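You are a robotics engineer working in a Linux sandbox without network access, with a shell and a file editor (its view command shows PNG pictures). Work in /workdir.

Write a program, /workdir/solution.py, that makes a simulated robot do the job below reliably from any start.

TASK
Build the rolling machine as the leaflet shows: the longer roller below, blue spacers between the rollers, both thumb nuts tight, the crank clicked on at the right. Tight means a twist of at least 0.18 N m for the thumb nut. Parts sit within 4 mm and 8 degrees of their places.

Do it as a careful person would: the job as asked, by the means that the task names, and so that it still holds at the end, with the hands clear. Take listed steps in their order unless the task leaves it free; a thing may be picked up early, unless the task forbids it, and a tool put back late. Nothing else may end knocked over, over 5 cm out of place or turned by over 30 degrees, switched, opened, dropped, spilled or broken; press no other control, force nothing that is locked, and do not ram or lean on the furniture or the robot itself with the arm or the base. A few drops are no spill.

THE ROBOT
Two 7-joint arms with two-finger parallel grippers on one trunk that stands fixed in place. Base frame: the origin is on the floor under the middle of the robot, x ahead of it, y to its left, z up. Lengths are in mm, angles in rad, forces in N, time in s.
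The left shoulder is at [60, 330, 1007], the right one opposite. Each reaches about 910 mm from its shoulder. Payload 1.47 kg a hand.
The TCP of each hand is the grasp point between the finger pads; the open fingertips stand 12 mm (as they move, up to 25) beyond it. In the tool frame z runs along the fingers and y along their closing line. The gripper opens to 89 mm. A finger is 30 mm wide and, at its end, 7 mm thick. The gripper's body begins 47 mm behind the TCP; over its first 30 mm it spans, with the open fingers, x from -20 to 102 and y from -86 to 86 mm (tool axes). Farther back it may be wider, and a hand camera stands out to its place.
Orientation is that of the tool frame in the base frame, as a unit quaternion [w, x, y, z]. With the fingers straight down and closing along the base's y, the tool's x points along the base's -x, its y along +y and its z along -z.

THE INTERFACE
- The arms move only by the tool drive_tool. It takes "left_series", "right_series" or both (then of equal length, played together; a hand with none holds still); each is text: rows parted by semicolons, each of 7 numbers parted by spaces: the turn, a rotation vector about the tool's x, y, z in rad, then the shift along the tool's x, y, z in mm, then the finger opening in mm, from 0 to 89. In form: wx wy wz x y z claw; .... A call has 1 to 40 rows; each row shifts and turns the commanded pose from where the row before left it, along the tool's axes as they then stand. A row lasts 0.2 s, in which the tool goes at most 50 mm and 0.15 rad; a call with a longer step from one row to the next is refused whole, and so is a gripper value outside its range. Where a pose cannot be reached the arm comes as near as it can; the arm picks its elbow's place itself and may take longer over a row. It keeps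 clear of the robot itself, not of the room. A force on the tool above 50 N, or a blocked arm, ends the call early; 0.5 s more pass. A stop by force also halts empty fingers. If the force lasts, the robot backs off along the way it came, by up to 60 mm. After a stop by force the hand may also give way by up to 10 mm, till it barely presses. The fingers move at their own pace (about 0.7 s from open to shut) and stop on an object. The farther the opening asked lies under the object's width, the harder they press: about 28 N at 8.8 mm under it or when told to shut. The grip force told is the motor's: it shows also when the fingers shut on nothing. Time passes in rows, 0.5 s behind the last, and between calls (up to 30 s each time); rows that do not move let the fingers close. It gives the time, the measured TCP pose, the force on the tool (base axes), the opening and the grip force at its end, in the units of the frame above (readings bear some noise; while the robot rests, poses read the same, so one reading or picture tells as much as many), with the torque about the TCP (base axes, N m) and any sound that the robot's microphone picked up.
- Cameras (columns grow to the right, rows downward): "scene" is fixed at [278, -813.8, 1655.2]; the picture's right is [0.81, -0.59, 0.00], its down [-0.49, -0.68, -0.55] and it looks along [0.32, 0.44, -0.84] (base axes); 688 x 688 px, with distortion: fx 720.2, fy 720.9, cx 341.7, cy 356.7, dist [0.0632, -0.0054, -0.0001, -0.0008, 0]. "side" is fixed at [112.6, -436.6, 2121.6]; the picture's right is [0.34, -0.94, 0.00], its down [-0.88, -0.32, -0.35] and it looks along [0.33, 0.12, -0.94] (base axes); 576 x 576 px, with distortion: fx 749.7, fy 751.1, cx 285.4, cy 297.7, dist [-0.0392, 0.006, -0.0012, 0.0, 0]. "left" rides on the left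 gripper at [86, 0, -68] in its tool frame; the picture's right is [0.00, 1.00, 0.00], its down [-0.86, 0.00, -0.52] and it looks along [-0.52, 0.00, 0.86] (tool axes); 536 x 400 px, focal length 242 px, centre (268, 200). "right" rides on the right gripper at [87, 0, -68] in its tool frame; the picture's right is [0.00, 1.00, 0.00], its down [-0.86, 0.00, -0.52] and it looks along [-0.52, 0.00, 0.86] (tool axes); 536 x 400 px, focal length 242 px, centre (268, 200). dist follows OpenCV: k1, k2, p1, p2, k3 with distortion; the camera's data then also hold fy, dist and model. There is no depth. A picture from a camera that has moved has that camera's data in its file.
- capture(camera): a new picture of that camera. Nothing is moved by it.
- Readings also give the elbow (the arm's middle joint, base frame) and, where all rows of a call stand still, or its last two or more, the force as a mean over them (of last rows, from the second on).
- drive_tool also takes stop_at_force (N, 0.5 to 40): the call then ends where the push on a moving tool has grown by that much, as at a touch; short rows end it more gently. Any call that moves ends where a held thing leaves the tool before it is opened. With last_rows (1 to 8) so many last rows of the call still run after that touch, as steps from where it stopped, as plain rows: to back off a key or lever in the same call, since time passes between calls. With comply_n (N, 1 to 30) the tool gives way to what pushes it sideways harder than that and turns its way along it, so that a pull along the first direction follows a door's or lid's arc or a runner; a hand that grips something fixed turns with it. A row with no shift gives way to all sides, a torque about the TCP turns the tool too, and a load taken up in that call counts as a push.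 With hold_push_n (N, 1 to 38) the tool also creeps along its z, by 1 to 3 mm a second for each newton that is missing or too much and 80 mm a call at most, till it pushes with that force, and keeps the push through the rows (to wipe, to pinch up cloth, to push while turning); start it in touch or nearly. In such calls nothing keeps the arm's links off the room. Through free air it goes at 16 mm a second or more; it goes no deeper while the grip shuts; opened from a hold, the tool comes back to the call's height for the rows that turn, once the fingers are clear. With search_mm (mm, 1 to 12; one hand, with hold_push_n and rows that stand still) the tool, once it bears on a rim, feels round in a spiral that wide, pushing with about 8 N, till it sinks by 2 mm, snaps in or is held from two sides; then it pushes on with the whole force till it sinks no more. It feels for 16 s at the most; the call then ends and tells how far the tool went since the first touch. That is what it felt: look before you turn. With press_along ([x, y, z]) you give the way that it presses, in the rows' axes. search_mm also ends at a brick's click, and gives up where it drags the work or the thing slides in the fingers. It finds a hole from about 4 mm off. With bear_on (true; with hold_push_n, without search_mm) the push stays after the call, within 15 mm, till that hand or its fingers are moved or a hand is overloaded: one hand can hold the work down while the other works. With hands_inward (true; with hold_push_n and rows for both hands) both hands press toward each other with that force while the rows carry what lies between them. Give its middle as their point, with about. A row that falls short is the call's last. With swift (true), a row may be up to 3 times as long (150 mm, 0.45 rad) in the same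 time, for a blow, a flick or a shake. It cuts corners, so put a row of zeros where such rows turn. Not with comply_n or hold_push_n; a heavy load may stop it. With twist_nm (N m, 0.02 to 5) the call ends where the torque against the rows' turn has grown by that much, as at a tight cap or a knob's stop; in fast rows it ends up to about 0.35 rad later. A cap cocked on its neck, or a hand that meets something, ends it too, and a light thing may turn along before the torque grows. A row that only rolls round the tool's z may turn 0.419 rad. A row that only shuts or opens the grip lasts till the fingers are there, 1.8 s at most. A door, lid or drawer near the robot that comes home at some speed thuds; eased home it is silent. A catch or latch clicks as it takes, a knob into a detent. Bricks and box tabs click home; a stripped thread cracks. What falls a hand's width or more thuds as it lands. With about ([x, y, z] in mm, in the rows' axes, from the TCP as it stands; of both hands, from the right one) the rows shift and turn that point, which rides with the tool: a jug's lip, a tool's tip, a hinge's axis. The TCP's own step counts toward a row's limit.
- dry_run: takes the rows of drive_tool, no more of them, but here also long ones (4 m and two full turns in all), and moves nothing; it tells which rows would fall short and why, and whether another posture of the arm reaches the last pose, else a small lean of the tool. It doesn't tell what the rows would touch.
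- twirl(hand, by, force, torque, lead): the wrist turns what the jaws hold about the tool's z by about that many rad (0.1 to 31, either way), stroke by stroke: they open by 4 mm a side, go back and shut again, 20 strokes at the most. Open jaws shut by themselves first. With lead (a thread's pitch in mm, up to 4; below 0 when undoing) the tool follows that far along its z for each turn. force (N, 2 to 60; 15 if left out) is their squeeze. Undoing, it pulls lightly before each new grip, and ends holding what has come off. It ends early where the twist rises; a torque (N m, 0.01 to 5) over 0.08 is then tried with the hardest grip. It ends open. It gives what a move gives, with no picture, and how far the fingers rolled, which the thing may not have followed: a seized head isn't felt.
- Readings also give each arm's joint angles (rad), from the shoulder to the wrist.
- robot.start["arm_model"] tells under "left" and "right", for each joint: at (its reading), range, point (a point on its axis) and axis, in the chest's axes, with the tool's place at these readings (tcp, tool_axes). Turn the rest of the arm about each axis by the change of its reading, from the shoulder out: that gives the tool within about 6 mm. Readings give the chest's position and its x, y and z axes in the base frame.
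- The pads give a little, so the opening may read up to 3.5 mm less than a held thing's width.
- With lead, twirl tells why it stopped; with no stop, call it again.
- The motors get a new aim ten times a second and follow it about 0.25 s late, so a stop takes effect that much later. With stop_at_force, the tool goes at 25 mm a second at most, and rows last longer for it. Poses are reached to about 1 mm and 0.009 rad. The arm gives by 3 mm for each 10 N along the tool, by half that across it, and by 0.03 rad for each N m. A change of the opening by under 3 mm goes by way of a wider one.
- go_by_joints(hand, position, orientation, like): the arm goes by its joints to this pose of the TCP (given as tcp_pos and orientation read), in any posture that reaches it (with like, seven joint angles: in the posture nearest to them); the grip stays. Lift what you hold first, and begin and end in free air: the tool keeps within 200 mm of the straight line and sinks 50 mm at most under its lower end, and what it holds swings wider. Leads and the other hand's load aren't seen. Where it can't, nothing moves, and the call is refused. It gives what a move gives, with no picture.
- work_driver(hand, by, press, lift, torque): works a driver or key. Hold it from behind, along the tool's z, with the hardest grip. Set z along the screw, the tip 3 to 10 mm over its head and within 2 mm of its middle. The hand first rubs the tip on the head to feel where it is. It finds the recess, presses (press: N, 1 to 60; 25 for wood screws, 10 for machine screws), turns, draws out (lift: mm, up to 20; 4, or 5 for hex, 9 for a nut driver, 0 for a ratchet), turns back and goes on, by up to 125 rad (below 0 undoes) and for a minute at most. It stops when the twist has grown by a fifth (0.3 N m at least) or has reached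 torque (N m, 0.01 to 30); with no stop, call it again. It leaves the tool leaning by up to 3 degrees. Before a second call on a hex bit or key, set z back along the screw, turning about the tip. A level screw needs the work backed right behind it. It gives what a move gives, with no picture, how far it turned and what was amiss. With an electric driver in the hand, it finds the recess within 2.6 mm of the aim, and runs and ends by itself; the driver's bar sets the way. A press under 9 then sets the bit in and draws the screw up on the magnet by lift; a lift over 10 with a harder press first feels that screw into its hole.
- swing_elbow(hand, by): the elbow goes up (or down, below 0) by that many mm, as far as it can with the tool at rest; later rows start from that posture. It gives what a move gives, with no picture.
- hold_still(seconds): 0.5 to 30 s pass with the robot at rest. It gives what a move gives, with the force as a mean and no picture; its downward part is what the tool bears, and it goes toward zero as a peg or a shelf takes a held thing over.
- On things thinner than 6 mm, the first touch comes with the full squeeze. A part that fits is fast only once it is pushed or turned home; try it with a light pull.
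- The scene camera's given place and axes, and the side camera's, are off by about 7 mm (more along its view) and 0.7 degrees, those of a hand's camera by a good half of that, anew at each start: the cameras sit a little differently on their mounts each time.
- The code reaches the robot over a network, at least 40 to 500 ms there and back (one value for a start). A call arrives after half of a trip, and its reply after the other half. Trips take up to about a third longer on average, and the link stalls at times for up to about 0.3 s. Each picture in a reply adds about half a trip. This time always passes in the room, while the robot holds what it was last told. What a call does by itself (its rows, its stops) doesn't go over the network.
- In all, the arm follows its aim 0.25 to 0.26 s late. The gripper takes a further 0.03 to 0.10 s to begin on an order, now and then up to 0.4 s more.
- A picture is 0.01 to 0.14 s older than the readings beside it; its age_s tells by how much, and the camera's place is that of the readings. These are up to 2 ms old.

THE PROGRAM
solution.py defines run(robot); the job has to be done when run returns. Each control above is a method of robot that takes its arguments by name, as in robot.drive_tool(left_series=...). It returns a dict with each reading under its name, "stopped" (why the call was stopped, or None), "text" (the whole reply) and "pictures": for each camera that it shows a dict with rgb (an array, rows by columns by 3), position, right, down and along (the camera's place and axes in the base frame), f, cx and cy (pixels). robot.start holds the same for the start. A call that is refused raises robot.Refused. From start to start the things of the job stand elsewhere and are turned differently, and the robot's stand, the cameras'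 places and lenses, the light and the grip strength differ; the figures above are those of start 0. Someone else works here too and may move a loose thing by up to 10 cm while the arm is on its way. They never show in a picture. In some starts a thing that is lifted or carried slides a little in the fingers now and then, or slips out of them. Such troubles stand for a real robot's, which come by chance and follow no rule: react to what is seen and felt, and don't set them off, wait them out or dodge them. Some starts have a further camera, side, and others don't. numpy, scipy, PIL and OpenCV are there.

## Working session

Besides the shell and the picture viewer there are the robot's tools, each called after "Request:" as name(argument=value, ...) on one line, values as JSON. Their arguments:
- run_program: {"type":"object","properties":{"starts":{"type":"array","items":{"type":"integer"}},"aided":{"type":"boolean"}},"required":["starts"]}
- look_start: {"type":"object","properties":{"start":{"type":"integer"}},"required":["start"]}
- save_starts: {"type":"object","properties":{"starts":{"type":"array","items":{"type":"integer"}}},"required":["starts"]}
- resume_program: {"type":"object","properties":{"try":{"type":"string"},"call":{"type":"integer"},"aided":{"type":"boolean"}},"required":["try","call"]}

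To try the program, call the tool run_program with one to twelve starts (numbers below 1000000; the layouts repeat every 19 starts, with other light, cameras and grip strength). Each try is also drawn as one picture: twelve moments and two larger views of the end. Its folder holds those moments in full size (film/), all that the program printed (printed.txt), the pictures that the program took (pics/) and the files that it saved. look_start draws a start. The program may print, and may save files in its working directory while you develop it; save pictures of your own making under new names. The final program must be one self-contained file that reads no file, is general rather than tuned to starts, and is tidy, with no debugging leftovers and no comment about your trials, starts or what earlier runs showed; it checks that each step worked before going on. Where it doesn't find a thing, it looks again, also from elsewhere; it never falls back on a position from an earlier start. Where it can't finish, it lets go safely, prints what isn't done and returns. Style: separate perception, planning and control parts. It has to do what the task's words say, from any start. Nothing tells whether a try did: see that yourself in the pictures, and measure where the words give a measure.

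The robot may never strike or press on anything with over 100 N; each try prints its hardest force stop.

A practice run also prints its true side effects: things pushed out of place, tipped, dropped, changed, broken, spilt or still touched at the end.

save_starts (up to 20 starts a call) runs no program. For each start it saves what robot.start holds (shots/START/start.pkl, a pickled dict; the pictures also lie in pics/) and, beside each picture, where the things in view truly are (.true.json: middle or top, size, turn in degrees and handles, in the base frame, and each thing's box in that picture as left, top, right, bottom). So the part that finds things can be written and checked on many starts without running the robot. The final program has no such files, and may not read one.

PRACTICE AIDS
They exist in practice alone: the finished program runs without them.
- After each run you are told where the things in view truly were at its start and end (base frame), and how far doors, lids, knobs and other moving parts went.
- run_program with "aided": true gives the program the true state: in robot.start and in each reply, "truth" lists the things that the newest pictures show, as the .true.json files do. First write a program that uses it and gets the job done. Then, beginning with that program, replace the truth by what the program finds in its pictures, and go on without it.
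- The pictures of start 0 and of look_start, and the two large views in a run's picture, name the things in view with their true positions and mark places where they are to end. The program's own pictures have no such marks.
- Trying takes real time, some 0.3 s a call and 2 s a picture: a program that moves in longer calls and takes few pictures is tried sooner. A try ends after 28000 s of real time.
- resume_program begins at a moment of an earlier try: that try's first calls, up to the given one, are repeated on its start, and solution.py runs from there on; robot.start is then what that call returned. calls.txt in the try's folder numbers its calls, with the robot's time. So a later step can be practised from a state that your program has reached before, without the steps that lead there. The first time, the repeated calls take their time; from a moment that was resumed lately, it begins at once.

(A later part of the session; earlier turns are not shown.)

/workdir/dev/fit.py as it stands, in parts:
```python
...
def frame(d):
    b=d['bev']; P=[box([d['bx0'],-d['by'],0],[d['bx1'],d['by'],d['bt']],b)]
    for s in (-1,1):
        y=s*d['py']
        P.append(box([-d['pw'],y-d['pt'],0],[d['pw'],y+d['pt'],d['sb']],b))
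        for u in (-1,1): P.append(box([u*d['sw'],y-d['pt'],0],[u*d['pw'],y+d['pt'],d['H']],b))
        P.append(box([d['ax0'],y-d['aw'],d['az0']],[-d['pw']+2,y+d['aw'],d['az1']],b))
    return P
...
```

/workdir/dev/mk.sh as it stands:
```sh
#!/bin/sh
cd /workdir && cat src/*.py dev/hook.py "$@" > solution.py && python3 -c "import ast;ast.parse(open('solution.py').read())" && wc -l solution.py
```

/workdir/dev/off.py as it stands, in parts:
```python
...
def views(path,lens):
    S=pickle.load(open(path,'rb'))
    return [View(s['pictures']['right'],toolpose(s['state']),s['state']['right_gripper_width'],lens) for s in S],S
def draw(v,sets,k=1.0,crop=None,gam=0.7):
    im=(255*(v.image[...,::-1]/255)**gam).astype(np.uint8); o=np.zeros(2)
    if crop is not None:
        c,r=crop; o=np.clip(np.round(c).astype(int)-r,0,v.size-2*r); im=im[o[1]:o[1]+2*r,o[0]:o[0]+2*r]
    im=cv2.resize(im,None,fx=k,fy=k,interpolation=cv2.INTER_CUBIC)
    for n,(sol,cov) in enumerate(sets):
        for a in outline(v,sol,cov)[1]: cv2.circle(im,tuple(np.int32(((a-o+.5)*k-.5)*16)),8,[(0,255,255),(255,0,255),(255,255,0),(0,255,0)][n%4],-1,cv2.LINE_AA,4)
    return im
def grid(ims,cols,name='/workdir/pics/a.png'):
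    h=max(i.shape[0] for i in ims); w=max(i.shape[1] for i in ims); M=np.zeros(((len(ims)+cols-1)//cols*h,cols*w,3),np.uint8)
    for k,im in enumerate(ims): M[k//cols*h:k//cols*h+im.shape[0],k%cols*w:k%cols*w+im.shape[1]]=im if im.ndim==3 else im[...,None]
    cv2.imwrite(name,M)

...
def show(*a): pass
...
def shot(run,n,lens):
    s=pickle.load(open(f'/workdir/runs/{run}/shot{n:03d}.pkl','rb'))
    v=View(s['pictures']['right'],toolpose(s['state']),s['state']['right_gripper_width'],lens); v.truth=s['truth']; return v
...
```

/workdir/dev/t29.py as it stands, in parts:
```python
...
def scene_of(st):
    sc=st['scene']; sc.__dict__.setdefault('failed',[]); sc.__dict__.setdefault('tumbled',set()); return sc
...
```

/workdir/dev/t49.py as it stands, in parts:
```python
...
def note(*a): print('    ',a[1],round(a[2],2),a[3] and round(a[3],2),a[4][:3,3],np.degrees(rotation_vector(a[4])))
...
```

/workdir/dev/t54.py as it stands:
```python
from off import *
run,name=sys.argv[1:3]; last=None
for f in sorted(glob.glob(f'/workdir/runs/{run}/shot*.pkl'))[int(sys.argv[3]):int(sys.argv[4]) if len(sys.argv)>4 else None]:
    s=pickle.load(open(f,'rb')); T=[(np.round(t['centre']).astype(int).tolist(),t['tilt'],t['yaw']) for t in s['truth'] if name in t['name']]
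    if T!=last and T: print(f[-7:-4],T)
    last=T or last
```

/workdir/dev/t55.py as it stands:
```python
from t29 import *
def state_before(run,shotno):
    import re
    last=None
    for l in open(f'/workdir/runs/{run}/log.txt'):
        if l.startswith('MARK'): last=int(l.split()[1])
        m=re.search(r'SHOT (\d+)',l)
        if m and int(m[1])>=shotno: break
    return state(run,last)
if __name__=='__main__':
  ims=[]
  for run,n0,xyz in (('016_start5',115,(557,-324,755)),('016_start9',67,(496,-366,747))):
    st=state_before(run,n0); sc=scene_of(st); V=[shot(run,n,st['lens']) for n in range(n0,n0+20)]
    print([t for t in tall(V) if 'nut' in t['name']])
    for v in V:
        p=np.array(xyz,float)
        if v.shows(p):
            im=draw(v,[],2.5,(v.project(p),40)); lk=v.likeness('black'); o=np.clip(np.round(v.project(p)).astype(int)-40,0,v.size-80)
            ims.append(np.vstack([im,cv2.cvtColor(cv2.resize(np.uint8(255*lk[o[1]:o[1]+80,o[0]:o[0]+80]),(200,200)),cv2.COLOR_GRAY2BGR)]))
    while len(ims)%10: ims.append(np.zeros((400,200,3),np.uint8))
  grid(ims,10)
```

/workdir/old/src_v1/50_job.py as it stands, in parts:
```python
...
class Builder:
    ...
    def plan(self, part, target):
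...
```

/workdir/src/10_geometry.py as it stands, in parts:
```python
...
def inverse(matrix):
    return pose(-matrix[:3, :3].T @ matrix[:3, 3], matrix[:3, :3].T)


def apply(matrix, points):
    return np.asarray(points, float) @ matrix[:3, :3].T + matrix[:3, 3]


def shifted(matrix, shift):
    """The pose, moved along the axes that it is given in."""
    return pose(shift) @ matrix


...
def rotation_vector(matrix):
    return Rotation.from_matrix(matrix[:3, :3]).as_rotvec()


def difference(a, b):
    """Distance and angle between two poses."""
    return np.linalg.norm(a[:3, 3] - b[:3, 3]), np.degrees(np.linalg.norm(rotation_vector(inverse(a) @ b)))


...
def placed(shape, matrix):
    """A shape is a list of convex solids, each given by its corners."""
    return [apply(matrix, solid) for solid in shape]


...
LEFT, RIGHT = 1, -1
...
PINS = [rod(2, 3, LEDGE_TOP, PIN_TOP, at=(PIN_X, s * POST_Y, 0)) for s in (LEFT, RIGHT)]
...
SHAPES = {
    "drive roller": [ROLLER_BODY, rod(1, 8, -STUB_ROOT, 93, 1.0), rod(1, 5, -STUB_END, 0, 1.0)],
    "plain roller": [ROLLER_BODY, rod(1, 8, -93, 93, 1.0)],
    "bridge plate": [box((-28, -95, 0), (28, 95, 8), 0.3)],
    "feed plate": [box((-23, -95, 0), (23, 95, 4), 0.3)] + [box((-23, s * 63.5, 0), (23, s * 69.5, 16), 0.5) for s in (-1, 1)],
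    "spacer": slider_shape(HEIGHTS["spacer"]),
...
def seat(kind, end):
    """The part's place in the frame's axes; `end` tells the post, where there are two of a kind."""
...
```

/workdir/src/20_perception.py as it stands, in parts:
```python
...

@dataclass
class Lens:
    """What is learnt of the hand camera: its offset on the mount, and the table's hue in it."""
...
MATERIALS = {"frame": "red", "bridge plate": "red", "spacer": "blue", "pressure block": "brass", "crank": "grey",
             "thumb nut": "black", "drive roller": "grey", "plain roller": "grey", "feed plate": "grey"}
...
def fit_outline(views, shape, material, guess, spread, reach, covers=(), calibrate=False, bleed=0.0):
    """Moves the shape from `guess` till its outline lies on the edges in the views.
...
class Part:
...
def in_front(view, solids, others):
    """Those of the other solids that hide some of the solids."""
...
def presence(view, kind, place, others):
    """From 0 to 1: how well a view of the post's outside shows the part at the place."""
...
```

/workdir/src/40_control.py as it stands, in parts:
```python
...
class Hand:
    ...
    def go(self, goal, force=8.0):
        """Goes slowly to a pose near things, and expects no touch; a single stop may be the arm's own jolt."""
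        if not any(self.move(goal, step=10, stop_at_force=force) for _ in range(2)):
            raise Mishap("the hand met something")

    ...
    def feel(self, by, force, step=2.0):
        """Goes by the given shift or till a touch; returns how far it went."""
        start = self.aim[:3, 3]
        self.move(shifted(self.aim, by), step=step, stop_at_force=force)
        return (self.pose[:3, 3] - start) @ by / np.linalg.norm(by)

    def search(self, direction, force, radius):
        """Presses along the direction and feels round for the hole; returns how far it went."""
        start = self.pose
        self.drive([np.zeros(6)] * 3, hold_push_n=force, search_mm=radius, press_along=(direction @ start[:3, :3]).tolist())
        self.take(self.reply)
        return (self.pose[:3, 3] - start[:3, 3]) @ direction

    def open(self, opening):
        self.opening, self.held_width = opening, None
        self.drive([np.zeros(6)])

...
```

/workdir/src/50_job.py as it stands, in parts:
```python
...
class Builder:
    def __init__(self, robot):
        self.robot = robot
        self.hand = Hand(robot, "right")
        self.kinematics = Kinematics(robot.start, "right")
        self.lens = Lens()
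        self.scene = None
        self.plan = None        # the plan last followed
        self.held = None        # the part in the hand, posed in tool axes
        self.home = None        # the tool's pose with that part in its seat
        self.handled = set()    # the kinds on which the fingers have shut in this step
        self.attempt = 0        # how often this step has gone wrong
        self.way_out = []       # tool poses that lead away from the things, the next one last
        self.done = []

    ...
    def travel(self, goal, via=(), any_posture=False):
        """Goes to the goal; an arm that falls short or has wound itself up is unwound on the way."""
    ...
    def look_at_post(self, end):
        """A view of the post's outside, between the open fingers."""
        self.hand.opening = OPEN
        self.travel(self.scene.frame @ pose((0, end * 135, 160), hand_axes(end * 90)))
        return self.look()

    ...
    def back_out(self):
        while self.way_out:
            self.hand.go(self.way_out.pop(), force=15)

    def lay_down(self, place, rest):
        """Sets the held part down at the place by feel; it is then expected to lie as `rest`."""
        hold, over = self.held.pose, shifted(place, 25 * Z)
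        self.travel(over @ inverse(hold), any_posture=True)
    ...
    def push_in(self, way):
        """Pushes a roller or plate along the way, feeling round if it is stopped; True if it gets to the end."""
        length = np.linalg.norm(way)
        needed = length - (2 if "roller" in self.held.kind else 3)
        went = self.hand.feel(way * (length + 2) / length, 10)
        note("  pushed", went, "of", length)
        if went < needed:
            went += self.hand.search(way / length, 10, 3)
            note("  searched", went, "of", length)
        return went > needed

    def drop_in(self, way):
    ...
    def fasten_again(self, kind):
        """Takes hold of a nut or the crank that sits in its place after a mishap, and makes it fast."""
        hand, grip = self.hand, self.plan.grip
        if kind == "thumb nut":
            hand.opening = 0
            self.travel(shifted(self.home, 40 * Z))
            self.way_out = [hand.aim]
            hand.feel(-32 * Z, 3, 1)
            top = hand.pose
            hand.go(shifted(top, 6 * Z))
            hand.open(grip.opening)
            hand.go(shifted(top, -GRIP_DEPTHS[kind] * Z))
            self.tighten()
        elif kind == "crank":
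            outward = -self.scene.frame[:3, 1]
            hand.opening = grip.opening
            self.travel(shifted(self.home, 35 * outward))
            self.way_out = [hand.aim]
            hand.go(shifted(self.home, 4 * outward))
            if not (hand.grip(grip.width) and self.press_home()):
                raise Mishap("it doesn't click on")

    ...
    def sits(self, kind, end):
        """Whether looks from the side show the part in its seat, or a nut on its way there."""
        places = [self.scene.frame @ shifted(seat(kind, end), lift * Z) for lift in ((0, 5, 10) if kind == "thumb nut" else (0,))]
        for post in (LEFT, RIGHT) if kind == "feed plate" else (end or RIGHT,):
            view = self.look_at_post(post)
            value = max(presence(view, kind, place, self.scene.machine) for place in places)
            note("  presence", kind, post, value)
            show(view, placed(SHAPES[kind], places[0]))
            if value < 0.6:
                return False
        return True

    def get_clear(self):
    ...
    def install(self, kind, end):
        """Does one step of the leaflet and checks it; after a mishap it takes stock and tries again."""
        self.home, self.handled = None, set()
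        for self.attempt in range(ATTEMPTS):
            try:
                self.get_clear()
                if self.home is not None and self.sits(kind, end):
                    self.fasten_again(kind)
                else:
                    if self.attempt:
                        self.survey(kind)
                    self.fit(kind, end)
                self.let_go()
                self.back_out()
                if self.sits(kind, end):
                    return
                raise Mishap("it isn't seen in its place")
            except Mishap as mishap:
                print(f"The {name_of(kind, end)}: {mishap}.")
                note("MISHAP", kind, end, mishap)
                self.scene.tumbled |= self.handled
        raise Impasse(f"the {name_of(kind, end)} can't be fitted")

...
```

```bash
cd /workdir && awk '/STEP \(feed/,/STEP \(crank/' runs/018_start28/log.txt | sed -E 's/M \([^)]*\)//; s/q \[[^]]*\]//' | cut -c1-220; grep -h "presence feed" runs/01[4-8]*/log.txt | awk '{print $5}' | sort | head -20 | tr '\n' ' '; cd dev; python3 t54.py 018_start28 feed 40
```

```text
STEP (feed plate 0)
  plan feed plate <[632.6  33.2 759.3] [0.  0.  4.7]> <[637.7 -33.1 791.7] [-178.8   -7.3  -15.6]> 6 20
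      #294 drive_tool 13  t 781.30 (637.30 -34.90 861.70) F (-0.30 -0.10 0.00)  w 19.90 0.00   
      #295 SHOT 60
  seen feed plate 0.64 0.99 <[-0.6  0.6  0. ] [ 0.   0.  -0.2]>
    SHOW 38
      #296 drive_tool 5 {'stop_at_force': 8.0} t 784.80 (637.20 -31.30 822.80) F (-0.50 0.00 -0.20)  w 19.90 0.10   
      #297 SHOT 61
  seen feed plate 0.67 0.98 <[ 0.1 -0.1  0.1] [ 0.   0.  -0.2]>
    SHOW 39
      #298 drive_tool 1 {'stop_at_force': 8.0} t 786.30 (636.60 -31.90 815.50) F (-0.60 -0.30 -0.60)  w 19.90 0.10   
      #299 drive_tool 1 {'stop_at_force': 8.0} t 787.10 (636.40 -32.00 815.20) F (0.60 0.10 -0.10)  w 19.90 0.00   
      #300 drive_tool 3 {'stop_at_force': 5} t 788.60 (636.60 -32.80 792.30) F (-0.50 -0.10 -0.20)  w 19.90 0.00   
      #301 drive_tool 1 {'stop_at_force': 8.0} t 789.40 (636.80 -32.40 791.50) F (0.10 0.10 -0.90)  w 19.90 0.00   
      #302 drive_tool 1 {'stop_at_force': 8.0} t 790.20 (636.70 -32.70 792.50) F (0.30 -0.60 -0.80)  w 19.90 0.00   
      #303 drive_tool 1  t 791.20 (636.40 -32.70 791.30) F (-0.70 -0.90 -0.20)  w 6.00 26.90   
  gripped 6.00 <[ 0.3 -0.  -0.5] [ 0.   0.4 -0. ]>
      #304 drive_tool 3 {'stop_at_force': 12} t 793.00 (636.30 -32.60 817.40) F (0.00 0.20 -0.90)  w 6.00 27.30   
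      #305 drive_tool 2 {'stop_at_force': 8.0} t 794.40 (636.40 -31.20 835.70) F (0.00 1.20 -0.60)  w 6.00 27.70   
      #306 drive_tool 13  t 797.60 (494.30 -315.10 937.80) F (-0.90 0.40 -1.10)  w 6.00 27.20   
      #307 drive_tool 2 {'stop_at_force': 8.0} t 798.70 (494.20 -316.20 926.10) F (-0.20 0.20 -1.40)  w 6.00 27.60   
      #308 SHOT 62
  in hand 263 0.95 <[ 0.9 -0.6  0.4] [-0.4  0.   0. ]> 0.89 0.92 <[ 1.  -0.6  0.3] [-0.5 -0.1 -0.1]> 0.90
  frame 0.99 132 <[-0.1 -0.1 -0.1] [ 0.  0. -0.]>
    SHOW 40
      #309 drive_tool 6 {'stop_at_force': 8.0} t 802.50 (493.00 -317.80 872.20) F (-0.30 -0.90 -1.60)  w 6.00 27.50   
      #310 drive_tool 2 {'stop_at_force': 8.0} t 803.60 (505.20 -315.70 871.10) F (0.60 -0.50 -1.00)  w 6.00 27.70   
      #311 drive_tool 1 {'stop_at_force': 8.0} t 804.40 (505.20 -315.80 870.70) F (0.00 1.20 -1.00)  w 6.00 28.00   
  above <[ 0.1 -0.4 -0.1] [0.2 0.  0. ]>
      #312 drive_tool 13 {'stop_at_force': 10} t 807.90 (505.60 -315.70 853.30) F (-1.00 -1.00 -1.00)  w 6.00 27.10  stopped in row 13 (right hand): the force on the tool changed by as much as was asked; the commanded po
  pushed 17.33 of 22.00
      #313 drive_tool 3 {'hold_push_n': 10, 'search_mm': 3, 'press_along': [-0.16532292709438548, 0.012284477160423524, 0.9861629791255804]} t 825.10 (505.50 -315.80 852.10) F (3.00 -3.70 5.60)  w 6.00 27.90   {'the righ
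  searched 18.53 of 22.00
      #314 drive_tool 2 {'stop_at_force': 15} t 826.50 (502.30 -314.40 866.60) F (1.70 -2.70 -1.00)  w 6.20 27.50   
      #315 drive_tool 2 {'stop_at_force': 15} t 827.60 (496.00 -314.80 871.30) F (5.00 0.80 -1.40)  w 7.40 28.40   
      #316 drive_tool 6 {'stop_at_force': 15} t 829.50 (491.60 -315.40 892.20) F (-0.60 -0.80 -0.10)  w 0.00 22.20  stopped in row 4 (right hand): the held thing left the tool; the commanded pose is now the measured one 
MISHAP feed plate 0 it slipped out of the fingers
      #317 drive_tool 1  t 830.50 (491.70 -315.50 892.30) F (-0.30 0.40 -0.30)  w 12.10 0.10   
      #318 drive_tool 12  t 833.70 (560.80 -113.70 900.00) F (0.20 0.10 0.40)  w 88.80 0.10   
      #319 SHOT 63
  presence feed plate 1 0.99
    SHOW 41
      #320 drive_tool 24  t 839.70 (558.80 -384.60 898.60) F (-0.80 -0.40 0.30)  w 88.80 0.10   
      #321 SHOT 64
  presence feed plate -1 0.77
    SHOW 42
      #322 drive_tool 25  t 845.90 (559.50 -114.60 899.20) F (0.30 -0.30 0.20)  w 88.80 0.00   
      #323 SHOT 65
  presence feed plate 1 0.98
    SHOW 43
      #324 drive_tool 24  t 852.20 (558.70 -382.10 900.40) F (0.00 -0.30 0.80)  w 88.80 0.10   
      #325 SHOT 66
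  presence feed plate -1 0.78
    SHOW 44
MARK 325
STEP (crank 0)
0.77 0.78 0.94 0.94 0.95 0.95 0.95 0.95 0.96 0.96 0.96 0.96 0.96 0.96 0.96 0.96 0.96 0.96 0.96 0.97 040 [([633, 33, 768], 0, -85.0)]
062 [([496, -250, 902], 1, -90.0)]
063 [([502, -249, 833], 4, -94.0)]
```

```bash
cd /workdir && grep -E "#31[2-6]" runs/018_start28/log.txt | cut -c1-700; grep -hE -A3 "pushed .* of 22" runs/01[4-8]*/log.txt | grep -E "pushed|searched" | sort | uniq -c | sort -k3 -n | head -20; cd dev; cat > t65.py <<'E'
from t55 import *
run='018_start28'; st=state_before(run,62); sc=scene_of(st)
V=[shot(run,n,st['lens']) for n in (62,63,64)]
F=placed(SHAPES['feed plate'],sc.frame@seat('feed plate',0))
grid([draw(v,[(F,v.hand),(placed(PINS,sc.frame),v.hand)],1.7,None,.6) for v in V]+[cv2.resize(cv2.imread(sorted(glob.glob(f'/workdir/runs/{run}/film/*'))[-1]),(680,680))],2)
E
python3 t65.py
```

```text
      #312 drive_tool 13 {'stop_at_force': 10} t 807.90 (505.60 -315.70 853.30) F (-1.00 -1.00 -1.00) M (0.02 0.06 0.09) w 6.00 27.10 q [-0.   0.   0.1  2.5  0.   0.5  0. ] stopped in row 13 (right hand): the force on the tool changed by as much as was asked; the commanded pose now lies on the row's line, as far along as the tool got {'stopped in row 13 (right hand)': "the force on the tool changed by as much as was asked; the commanded pose now lies on the row's line, as far along as the tool got"}
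      #313 drive_tool 3 {'hold_push_n': 10, 'search_mm': 3, 'press_along': [-0.16532292709438548, 0.012284477160423524, 0.9861629791255804]} t 825.10 (505.50 -315.80 852.10) F (3.00 -3.70 5.60) M (-0.12 0.04 -0.18) w 6.00 27.90 q [-0.  -0.   0.1  2.5  0.   0.5 -0. ]  {'the right tool went since the first touch': [-0.2, 0.2, -1.2]}
      #314 drive_tool 2 {'stop_at_force': 15} t 826.50 (502.30 -314.40 866.60) F (1.70 -2.70 -1.00) M (-0.23 -0.06 -0.26) w 6.20 27.50 q [-0.  -0.   0.1  2.4 -0.   0.6  0. ]  
      #315 drive_tool 2 {'stop_at_force': 15} t 827.60 (496.00 -314.80 871.30) F (5.00 0.80 -1.40) M (-0.03 -0.24 -0.76) w 7.40 28.40 q [-0.  -0.1  0.1  2.5  0.   0.6  0. ]  
      #316 drive_tool 6 {'stop_at_force': 15} t 829.50 (491.60 -315.40 892.20) F (-0.60 -0.80 -0.10) M (-0.02 0.03 -0.03) w 0.00 22.20 q [-0.  -0.1  0.1  2.5  0.   0.6  0. ] stopped in row 4 (right hand): the held thing left the tool; the commanded pose is now the measured one {'stopped in row 4 (right hand)': 'the held thing left the tool; the commanded pose is now the measured one'}
      1   pushed 9.64 of 22.00
      1   pushed 10.70 of 22.00
      1   pushed 11.02 of 22.00
      1   pushed 17.33 of 22.00
      1   searched 18.53 of 22.00
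      1   pushed 18.78 of 22.00
      1   pushed 19.19 of 22.00
      1   pushed 19.21 of 22.00
      1   searched 19.38 of 22.00
      1   pushed 19.95 of 22.00
      1   pushed 20.39 of 22.00
      1   pushed 20.40 of 22.00
      2   pushed 20.61 of 22.00
      1   pushed 20.66 of 22.00
      1   pushed 21.01 of 22.00
      2   pushed 21.06 of 22.00
      1   pushed 21.15 of 22.00
      1   pushed 21.20 of 22.00
      1   pushed 21.22 of 22.00
      1   pushed 21.28 of 22.00
```

View /workdir/pics/a.png

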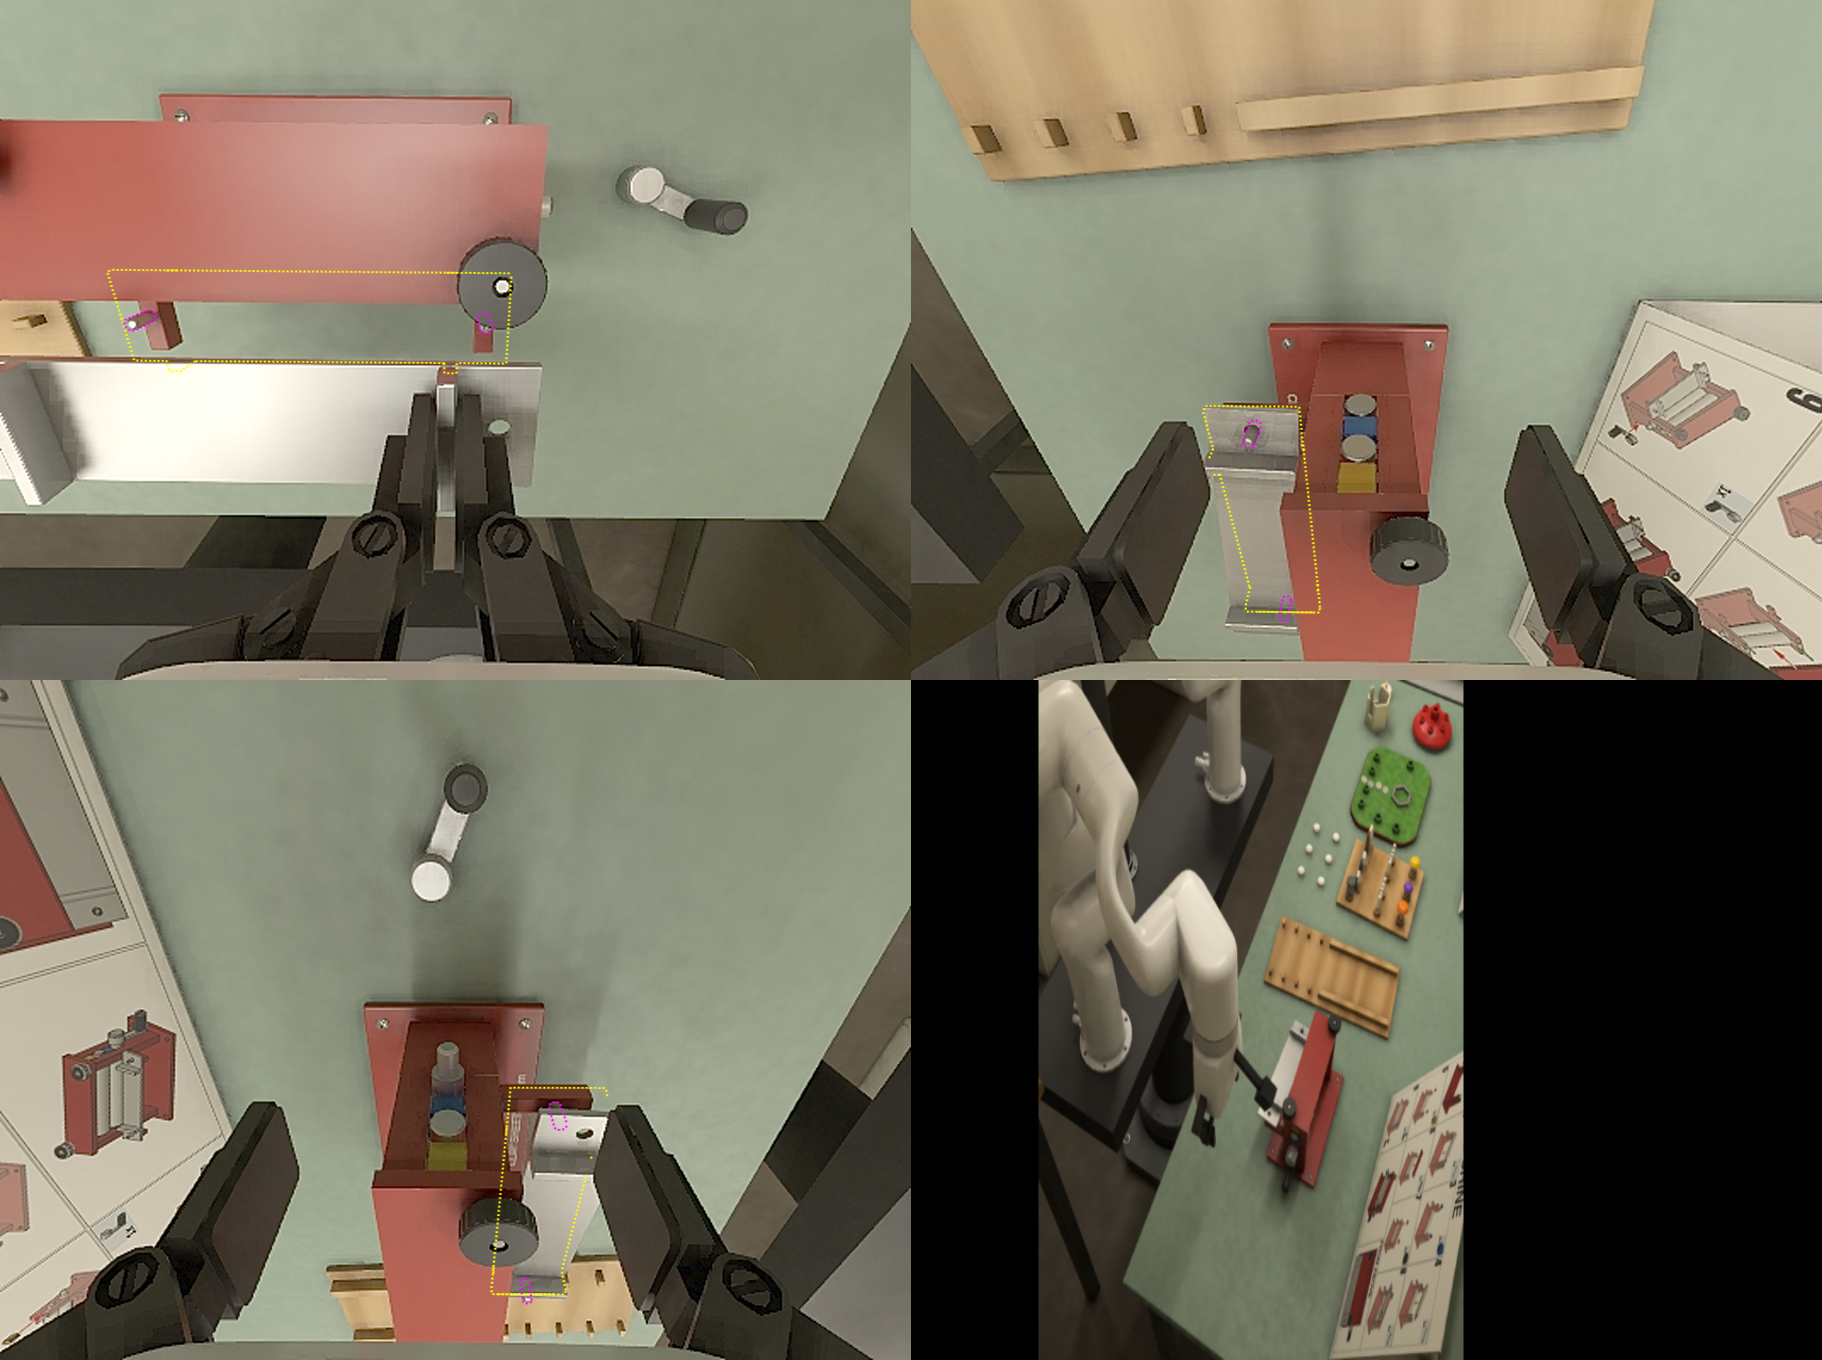

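```bash
cd /workdir && for r in runs/009* runs/01[0-5]* runs/018*; do grep -E "MISHAP" $r/log.txt | head -3 | sed "s/MISHAP //" | awk -v r=$r 'BEGIN{printf "%s: ", substr(r,6)} {printf "%s | ", $0} END{print ""}'; done | grep "|" | cut -c1-230; echo; grep -hE -A1 "pushed .* of 23.50" runs/01[1-8]*/log.txt | grep -E "pushed|searched" | sort -k2 -n | awk '{printf "%s %s, ", substr($1,1,1), $2}'
```

```text
010_start2: crank 0 it isn't where it was | crank 0 it isn't where it was | crank 0 it isn't where it was | 
011_start10: spacer 1 it slipped out of the fingers | spacer 1 it slipped out of the fingers | spacer -1 none is found that can be taken | 
011_start15: spacer 1 the hand met something | pressure block -1 it doesn't go in | pressure block -1 none is found that can be taken | 
011_start16: spacer 1 it slipped out of the fingers | spacer 1 it isn't seen in its place | spacer 1 it doesn't go in | 
011_start17: spacer -1 it isn't where it was | pressure block -1 it slipped out of the fingers | pressure block -1 none is found that can be taken | 
011_start18: plain roller 0 it doesn't go in | plain roller 0 it doesn't go in | 
011_start7: spacer -1 the hand met something | spacer -1 the hand met something | spacer -1 the hand met something | 
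013_start16: spacer -1 none is known that can be taken | spacer -1 none is known that can be taken | spacer -1 none is known that can be taken | 
013_start17: thumb nut 1 the fingers missed it | crank 0 it slipped out of the fingers | crank 0 it doesn't lie so that it can be taken | 
013_start18: thumb nut -1 none is known that can be taken | 
014_start16: pressure block 1 it slipped out of the fingers | 
014_start17: crank 0 it slipped out of the fingers | 
014_start19: spacer 1 it slipped out of the fingers | pressure block -1 it slipped out of the fingers | 
014_start20: spacer -1 the hand met something | spacer -1 it slipped out of the fingers | crank 0 the arm doesn't get there | 
014_start24: spacer 1 it slipped out of the fingers | spacer -1 none is known that can be taken | pressure block -1 it has slid in the fingers | 
015_start27: feed plate 0 the arm doesn't get there | 
015_start28: pressure block -1 it slipped out of the fingers | pressure block -1 the hand met something | pressure block -1 the hand met something | 
015_start30: pressure block -1 it slipped out of the fingers | pressure block -1 it slipped out of the fingers | pressure block -1 none is known that can be taken | 
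015_start31: drive roller 0 none is known that can be taken | 
015_start32: pressure block -1 it slipped out of the fingers | thumb nut 1 it slipped out of the fingers | crank 0 it slipped out of the fingers | 
015_start33: pressure block -1 it slipped out of the fingers | crank 0 it slipped out of the fingers | crank 0 none is known that can be taken | 
015_start34: pressure block -1 none is known that can be taken | 
018_start28: pressure block -1 none is known that can be taken | feed plate 0 it slipped out of the fingers | crank 0 it slipped out of the fingers | 
018_start35: pressure block -1 none is known that can be taken | 

p 2.71, p 2.75, p 19.35, p 20.55, p 20.99, p 22.45, p 22.49, p 22.57, p 22.74, p 22.79, p 22.81, p 22.85, p 22.95, p 22.97, p 22.99, p 23.06, p 23.13, p 23.16, p 23.16, p 23.20, p 23.27, p 23.27, p 23.28, p 23.30, p 23.32, p 23.36, p 23.38, p 23.41, p 23.45, p 23.47, p 23.51, p 23.52, p 23.54, p 23.57, p 23.64, p 23.65, p 23.68, p 23.72, p 23.79, p 23.85, p 23.93, p 23.99, p 24.00, 
```

```bash
cd /workdir/dev; cat > t66.py <<'E'
from t55 import *
import re
for d in sorted(glob.glob('/workdir/runs/01[4578]*')):
    run=d.split('/')[-1]; last=None; ns=[]
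    for l in open(d+'/log.txt'):
        m=re.search(r'SHOT (\d+)',l)
        if m: last=int(m[1])
        if l.startswith('  presence feed'): ns.append(last)
    if len(ns)<2: continue
    st=state_before(run,ns[0]); sc=scene_of(st); V=[shot(run,n,st['lens']) for n in ns[-2:]]
    place=sc.frame@seat('feed plate',0); S=SHAPES['feed plate']
    cov=[s for v in V for s in in_front(v,placed(S,place),sc.machine)]
    out=[]
    for spread,reach in (((2,2,2,1,1,1),3),((8,4,8,4,3,4),12)):
        f=fit_outline(V,S,'grey',place,spread,reach,cov)
        c=S[0]; e=np.linalg.norm(apply(f.pose,c)-apply(place,c),axis=1).max()
        out.append(f'{f.support:.2f} n{f.points} e{e:.1f} {(inverse(place)@f.pose)[:3,3].round(1)} {np.degrees(rotation_vector(inverse(place)@f.pose)).round(1)}')
    print(run,*out,sep=' | ')
E
python3 t66.py
```

```text
014_start16 | 0.81 n131 e2.2 [0.5 1.2 1.1] [-0.2 -0.1  0.4] | 0.80 n132 e2.5 [0.4 1.4 0.7] [-0.4  0.9  0.5]
014_start17 | 0.87 n182 e2.2 [1.  0.8 1.1] [-0.1 -0.7  0.2] | 0.85 n188 e3.9 [0.7 2.2 0.8] [-0.8 -0.8  0.6]
014_start19 | 0.84 n183 e1.3 [-0.6 -0.2  0.4] [ 0.2 -0.5  0.1] | 0.84 n176 e1.3 [-0.8 -0.4 -0. ] [ 0.4 -0.5  0.1]
014_start20 | 0.76 n186 e2.6 [-0.4  1.9 -0.4] [-0.3  0.1 -0.6] | 0.78 n184 e2.8 [-0.3  2.1 -0.5] [-0.4  1.  -0.6]
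014_start21 | 0.86 n185 e1.3 [-0.3  0.2  0.7] [-0.2 -0.3 -0.1] | 0.80 n187 e3.3 [0.1 1.5 2. ] [-0.2 -1.5 -0.1]
014_start22 | 0.87 n157 e2.9 [-0.5  2.7  0. ] [-0.3 -0.2 -0.1] | 0.89 n157 e2.8 [-0.5  2.6  0.2] [-0.3 -0.4 -0.1]
014_start23 | 0.74 n117 e2.1 [-0.  -1.6 -0.3] [ 0.6  0.2 -0.1] | 0.83 n112 e6.3 [ 1.8 -1.2  3. ] [-1.1  0.9  0.9]
014_start24 | 0.77 n180 e2.5 [0.3 0.8 2. ] [-0.1 -0.7 -0.4] | 0.78 n179 e2.3 [-0.4  1.6  0.2] [-0.7 -0.1 -0.2]
015_start25 | 0.85 n160 e0.8 [-0.1 -0.6 -0.2] [ 0.1 -0.2 -0.1] | 0.85 n160 e0.7 [-0.1 -0.5 -0.1] [ 0.  -0.8 -0. ]
015_start27 | 0.78 n165 e2.0 [-0.   1.2  0.1] [-0.6  0.5  0.5] | 0.80 n166 e2.8 [-0.1  1.5 -0.2] [-0.7  1.4  0.6]
015_start31 | 0.82 n176 e2.1 [0.1 0.5 0.8] [-0.1 -1.3  0.8] | 0.82 n176 e4.3 [0.4 0.8 1.9] [-0.6 -2.2  0.9]
015_start32 | 0.87 n179 e3.0 [0.  1.9 0.5] [-0.9  0.2  0.5] | 0.87 n177 e3.0 [-0.   2.   0.4] [-0.9  0.5  0.6]
015_start33 | 0.77 n180 e1.5 [ 0.  -1.1  0.2] [-0.2  0.2 -0.4] | 0.79 n187 e1.5 [ 0.  -0.9  0.1] [-0.1  0.5 -0.5]
015_start34 | 0.86 n155 e2.5 [0.6 1.6 1.2] [ 0.2 -0.7 -0.2] | 0.90 n157 e3.2 [0.6 1.7 1.4] [ 0.4 -1.5 -0.2]
017_start1 | 0.76 n167 e2.6 [-0.5 -0.8 -0.2] [ 0.6  1.4 -0.6] | 0.70 n160 e4.7 [-0.9  0.3 -1.8] [ 0.3  5.4 -0.5]
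017_start12 | 0.87 n188 e1.6 [ 0.1 -1.2  0.4] [-0.2 -0.5  0.3] | 0.83 n180 e2.6 [0.1 0.9 0.3] [-1.  -0.   0.6]
017_start18 | 0.81 n180 e1.2 [0.1 0.3 0.7] [ 0.2 -0.3  0.3] | 0.81 n179 e2.1 [0.3 1.2 0.8] [-0.3  0.3  0.5]
017_start4 | 0.55 n118 e2.3 [-0.3  1.1  1.2] [-0.1  0.5 -0.4] | 0.69 n124 e3.1 [-0.1  1.5  1.9] [-0.4  0.1 -0.3]
018_start25 | 0.78 n162 e1.7 [0.3 1.1 0.8] [ 0.  -0.5 -0.3] | 0.80 n158 e3.1 [0.4 1.8 1.4] [-0.2 -2.2 -0.3]
018_start28 | 0.36 n165 e3.2 [-1.8 -0.4 -0.2] [ 0.7  0.6 -0.5] | 0.77 n150 e18.8 [-5.7 -0.   7.3] [-4.6 -0.2 -3.3]
018_start31 | 0.86 n179 e1.4 [-0.6  0.1  0.7] [-0.2 -0.4  0.4] | 0.84 n177 e3.5 [-1.5  0.1 -1.3] [ 1.  -0.2 -0.1]
018_start33 | 0.84 n182 e1.2 [-0.1 -0.7  0.2] [-0.1  0.1 -0.4] | 0.91 n182 e1.5 [ 0.  -0.6  0.6] [-0.3 -0.5 -0.4]
018_start34 | 0.85 n155 e3.4 [0.7 0.9 2.4] [ 0.3  0.  -0.5] | 0.84 n145 e4.6 [0.2 1.7 2.1] [ 0.7 -2.1 -0.7]
018_start35 | 0.85 n183 e2.0 [0.7 0.6 1.3] [-0.2 -0.6 -0.3] | 0.83 n184 e2.0 [0.6 0.8 1.3] [-0.1 -0.9 -0.4]
018_start36 | 0.55 n186 e2.5 [ 0.2 -0.7  0.1] [ 0.2 -0.5  1.2] | 0.60 n181 e3.6 [-0.7 -0.6 -1.1] [ 1.  -1.5  0.8]
018_start37 | 0.85 n186 e1.2 [-0.2 -1.  -0.1] [0.3 0.2 0. ] | 0.87 n186 e1.7 [-0.2 -1.1 -0.3] [ 0.4  1.  -0. ]
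```

```bash
cd /workdir && cat > dev/sub.py <<'E'
def sub(p,*pairs):
    p='/workdir/src/'+p; s=open(p).read()
    for a,b in pairs:
        assert s.count(a)==1,(p,a,s.count(a))
        s=s.replace(a,b)
    open(p,'w').write(s)
E
cd dev && python3 - <<'E'
from sub import sub
sub('20_perception.py',
('''@dataclass
class Scene:''','''def measure_plate(views, plate, others):
    """The pose of a plate that lies on or near its seat, and whether that is askew."""
    covers = [solid for view in views for solid in in_front(view, plate.solids, others)]
    fit = fit_outline(views, SHAPES[plate.kind], MATERIALS[plate.kind], plate.pose, (8, 4, 8, 4, 3, 4), 12, covers)
    corners = SHAPES[plate.kind][0]
    return fit.pose, np.linalg.norm(apply(fit.pose, corners) - apply(plate.pose, corners), axis=1).max() > 9


@dataclass
class Scene:'''))
sub('50_job.py',
('''        while self.way_out:
            self.hand.go(self.way_out.pop(), force=15)
''','''        while self.way_out:
            goal = self.way_out.pop()
            self.hand.go(goal, force=15)
            if difference(self.hand.pose, goal)[0] > 2:
                self.hand.go(goal, force=15)
'''),
('''        """Pushes a roller or plate along the way, feeling round if it is stopped; True if it gets to the end."""
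        length = np.linalg.norm(way)
        needed = length - (2 if "roller" in self.held.kind else 3)
        went = self.hand.feel(way * (length + 2) / length, 10)
        note("  pushed", went, "of", length)
        if went < needed:
            went += self.hand.search(way / length, 10, 3)
            note("  searched", went, "of", length)
        return went > needed
''','''        """Pushes a roller or plate along the way, feeling round if it is stopped; True if it is in.

        A plate that is well down its pins slides the last bit when it is let go.
        """
        length, roller = np.linalg.norm(way), "roller" in self.plan.part.kind
        went = self.hand.feel(way * (length + 2) / length, 10)
        note("  pushed", went, "of", length)
        if went < length - (2 if roller else 3):
            went += self.hand.search(way / length, 10, 3)
            note("  searched", went, "of", length)
        return went > length - (2 if roller else 7)
'''),
('''        """Takes hold of a nut or the crank that sits in its place after a mishap, and makes it fast."""
        hand, grip = self.hand, self.plan.grip
        if kind == "thumb nut":
''','''        """Takes hold of a part that is at its seat after a mishap, but may be loose or askew, and makes it fast."""
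        hand, grip = self.hand, self.plan.grip
        if self.askew is not None:
            tool = self.askew @ self.home
            lift = max(tool[2, 3] - self.home[2, 3], 0) + 2
            hand.opening = grip.opening
            self.travel(shifted(tool, 70 * Z))
            self.way_out = [hand.aim]
            hand.go(tool)
            if hand.grip(grip.width):
                hand.go(shifted(self.home, lift * Z))
                self.push_in(-lift * Z)
        elif kind == "thumb nut":
'''),
('''        """Whether looks from the side show the part in its seat, or a nut on its way there."""
        places = [self.scene.frame @ shifted(seat(kind, end), lift * Z) for lift in ((0, 5, 10) if kind == "thumb nut" else (0,))]
        for post in (LEFT, RIGHT) if kind == "feed plate" else (end or RIGHT,):
            view = self.look_at_post(post)
            value = max(presence(view, kind, place, self.scene.machine) for place in places)
            note("  presence", kind, post, value)
            show(view, placed(SHAPES[kind], places[0]))
            if value < 0.6:
                return False
        return True
''','''        """Whether looks from the side show the part at its seat, or a nut on its way there; notes a plate that is askew."""
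        scene, views, self.askew = self.scene, [], None
        place = scene.frame @ seat(kind, end)
        lifts = (0, 5, 10) if kind == "thumb nut" else (0,)
        for post in (LEFT, RIGHT) if kind == "feed plate" else (end or RIGHT,):
            views.append(self.look_at_post(post))
            value = max(presence(views[-1], kind, shifted(place, lift * Z), scene.machine) for lift in lifts)
            note("  presence", kind, post, value)
            show(views[-1], placed(SHAPES[kind], place))
            if value < 0.6:
                return False
        if kind == "feed plate":
            seen, askew = measure_plate(views, Part(kind, place), scene.machine)
            note("  plate", inverse(place) @ seen, askew)
            self.askew = seen @ inverse(place) if askew else None
        return True
'''),
('''                if self.sits(kind, end):
                    return
''','''                if self.sits(kind, end) and self.askew is None:
                    return
'''),
('''        self.handled = set()    #''','''        self.askew = None       # how a plate was last seen to lie off its seat
        self.handled = set()    #'''),
)
E
cat res.py; grep -n "^31[5-9]\|^32[0-2]" ../runs/018_start28/calls.txt | cut -c1-100; grep -n MARK ../runs/018_start28/log.txt | tail -3
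```

```text
# res.py run call [old] -> builds solution.py that resumes with the builder state saved at that call
from off import *
import base64,zlib,os
run,n=sys.argv[1],int(sys.argv[2])
d=pickle.load(open(f'/workdir/runs/{run}/state{n:03d}.pkl','rb'))
if 'scene' not in d:
    room=np.full(WORKSPACE.cells,100,np.float32)
    d=dict(lens=d['lens'],scene=('@','Scene',dict(frame=d['frame'],leaflet=[d['leaflet']],loose=d['loose'],built=d['built'],room=room)))
d.pop('kinematics',None)
blob=base64.b64encode(zlib.compress(pickle.dumps(d))).decode()
open('/workdir/dev/x_res.py','w').write(f'''
_init = Builder.__init__
def _init2(self, robot):
    _init(self, robot); _restore(self, "{blob}"); self.hand.opening = self.hand.width; _n[1] = {n}
Builder.__init__ = _init2
''')
os.system('/workdir/dev/mk.sh dev/x_res.py '+' '.join(sys.argv[3:]))
315:315 827.6 s drive_tool
316:316 829.5 s drive_tool
317:317 830.5 s drive_tool
318:318 833.7 s drive_tool
319:319 833.8 s capture
320:320 839.7 s drive_tool
321:321 839.8 s capture
322:322 845.9 s drive_tool
398:MARK 266
441:MARK 293
496:MARK 325
```

```bash
cd /workdir/dev && cat > x_fp.py <<'E'

_init3 = Builder.__init__
def _init4(self, robot):
    _init3(self, robot); self.done.pop(); self.scene.built.pop(); self._home = self.home
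    gc = self.get_clear
    def first():
        self.home = self._home; del self.get_clear; gc()
    self.get_clear = first
Builder.__init__ = _init4
E
python3 res.py 018_start28 325 dev/x_fp.py
```

```text
1945 solution.py
```

Request:
resume_program(try="018_start28", call=325, aided=true)

```text
start 28: the program ran to its end; ended at 1034 s after 167 calls; force stops 0; side effects: none; picture: runs/019_start28/film.png
truly, at the start (base frame, mm): drive roller middle [390.0, 3.0, 762.0], turned -175.0 degrees; plain roller middle [459.0, 18.0, 762.0], turned -175.0 degrees; bridge plate middle [538.0, 25.0, 764.0], turned -85.0 degrees; feed plate middle [633.0, 33.0, 768.0], turned -85.0 degrees; gap spacer middle [342.0, -376.0, 747.0], turned -87.0 degrees; pressure block middle [404.0, -379.0, 749.0], turned 173.0 degrees; gap spacer middle [393.0, -421.0, 747.0], turned -76.0 degrees; pressure block middle [404.0, -154.0, 749.0], turned -112.0 degrees; crank middle [561.0, -448.0, 761.0], turned -112.0 degrees; thumb nut middle [421.0, -472.0, 747.0], turned -78.0 degrees; thumb nut middle [456.0, -568.0, 747.0], turned -3.0 degrees; parts rack middle [521.0, 23.0, 750.0], turned -85.0 degrees; chimney middle [505.0, 198.0, 771.0], turned -90.0 degrees; roof spot middle [420.0, 205.0, 746.0], turned -90.0 degrees; roof spot middle [360.0, 205.0, 746.0], turned -90.0 degrees; window panel middle [515.0, 229.0, 767.0], turned -90.0 degrees
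truly, at the end (base frame, mm): drive roller middle [560.0, -258.0, 810.0], turned 180.0 degrees; plain roller middle [559.0, -251.0, 840.0], turned 0.0 degrees; bridge plate middle [559.0, -251.0, 871.0], turned -90.0 degrees; feed plate middle [507.0, -251.0, 826.0], turned -90.0 degrees; gap spacer middle [560.0, -167.0, 825.0], turned -90.0 degrees; pressure block middle [560.0, -167.0, 856.0], turned -90.0 degrees; gap spacer middle [560.0, -333.0, 825.0], turned -90.0 degrees; pressure block middle [560.0, -333.0, 856.0], turned 90.0 degrees; crank middle [560.0, -367.0, 789.0], turned 1.0 degrees; thumb nut middle [579.0, -167.0, 882.0], turned -49.0 degrees; thumb nut middle [456.0, -568.0, 747.0], turned -3.0 degrees; roof spot middle [360.0, 325.0, 746.0], turned -90.0 degrees; roof spot middle [360.0, 265.0, 746.0], turned -90.0 degrees; roof spot middle [420.0, 325.0, 746.0], turned -90.0 degrees; roof spot middle [420.0, 265.0, 746.0], turned -90.0 degrees; roof spot middle [360.0, 205.0, 746.0], turned -90.0 degrees
The feed plate: none is known that can be taken.
The crank: it slipped out of the fingers.
The crank: it slipped out of the fingers.
The machine is built.
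```

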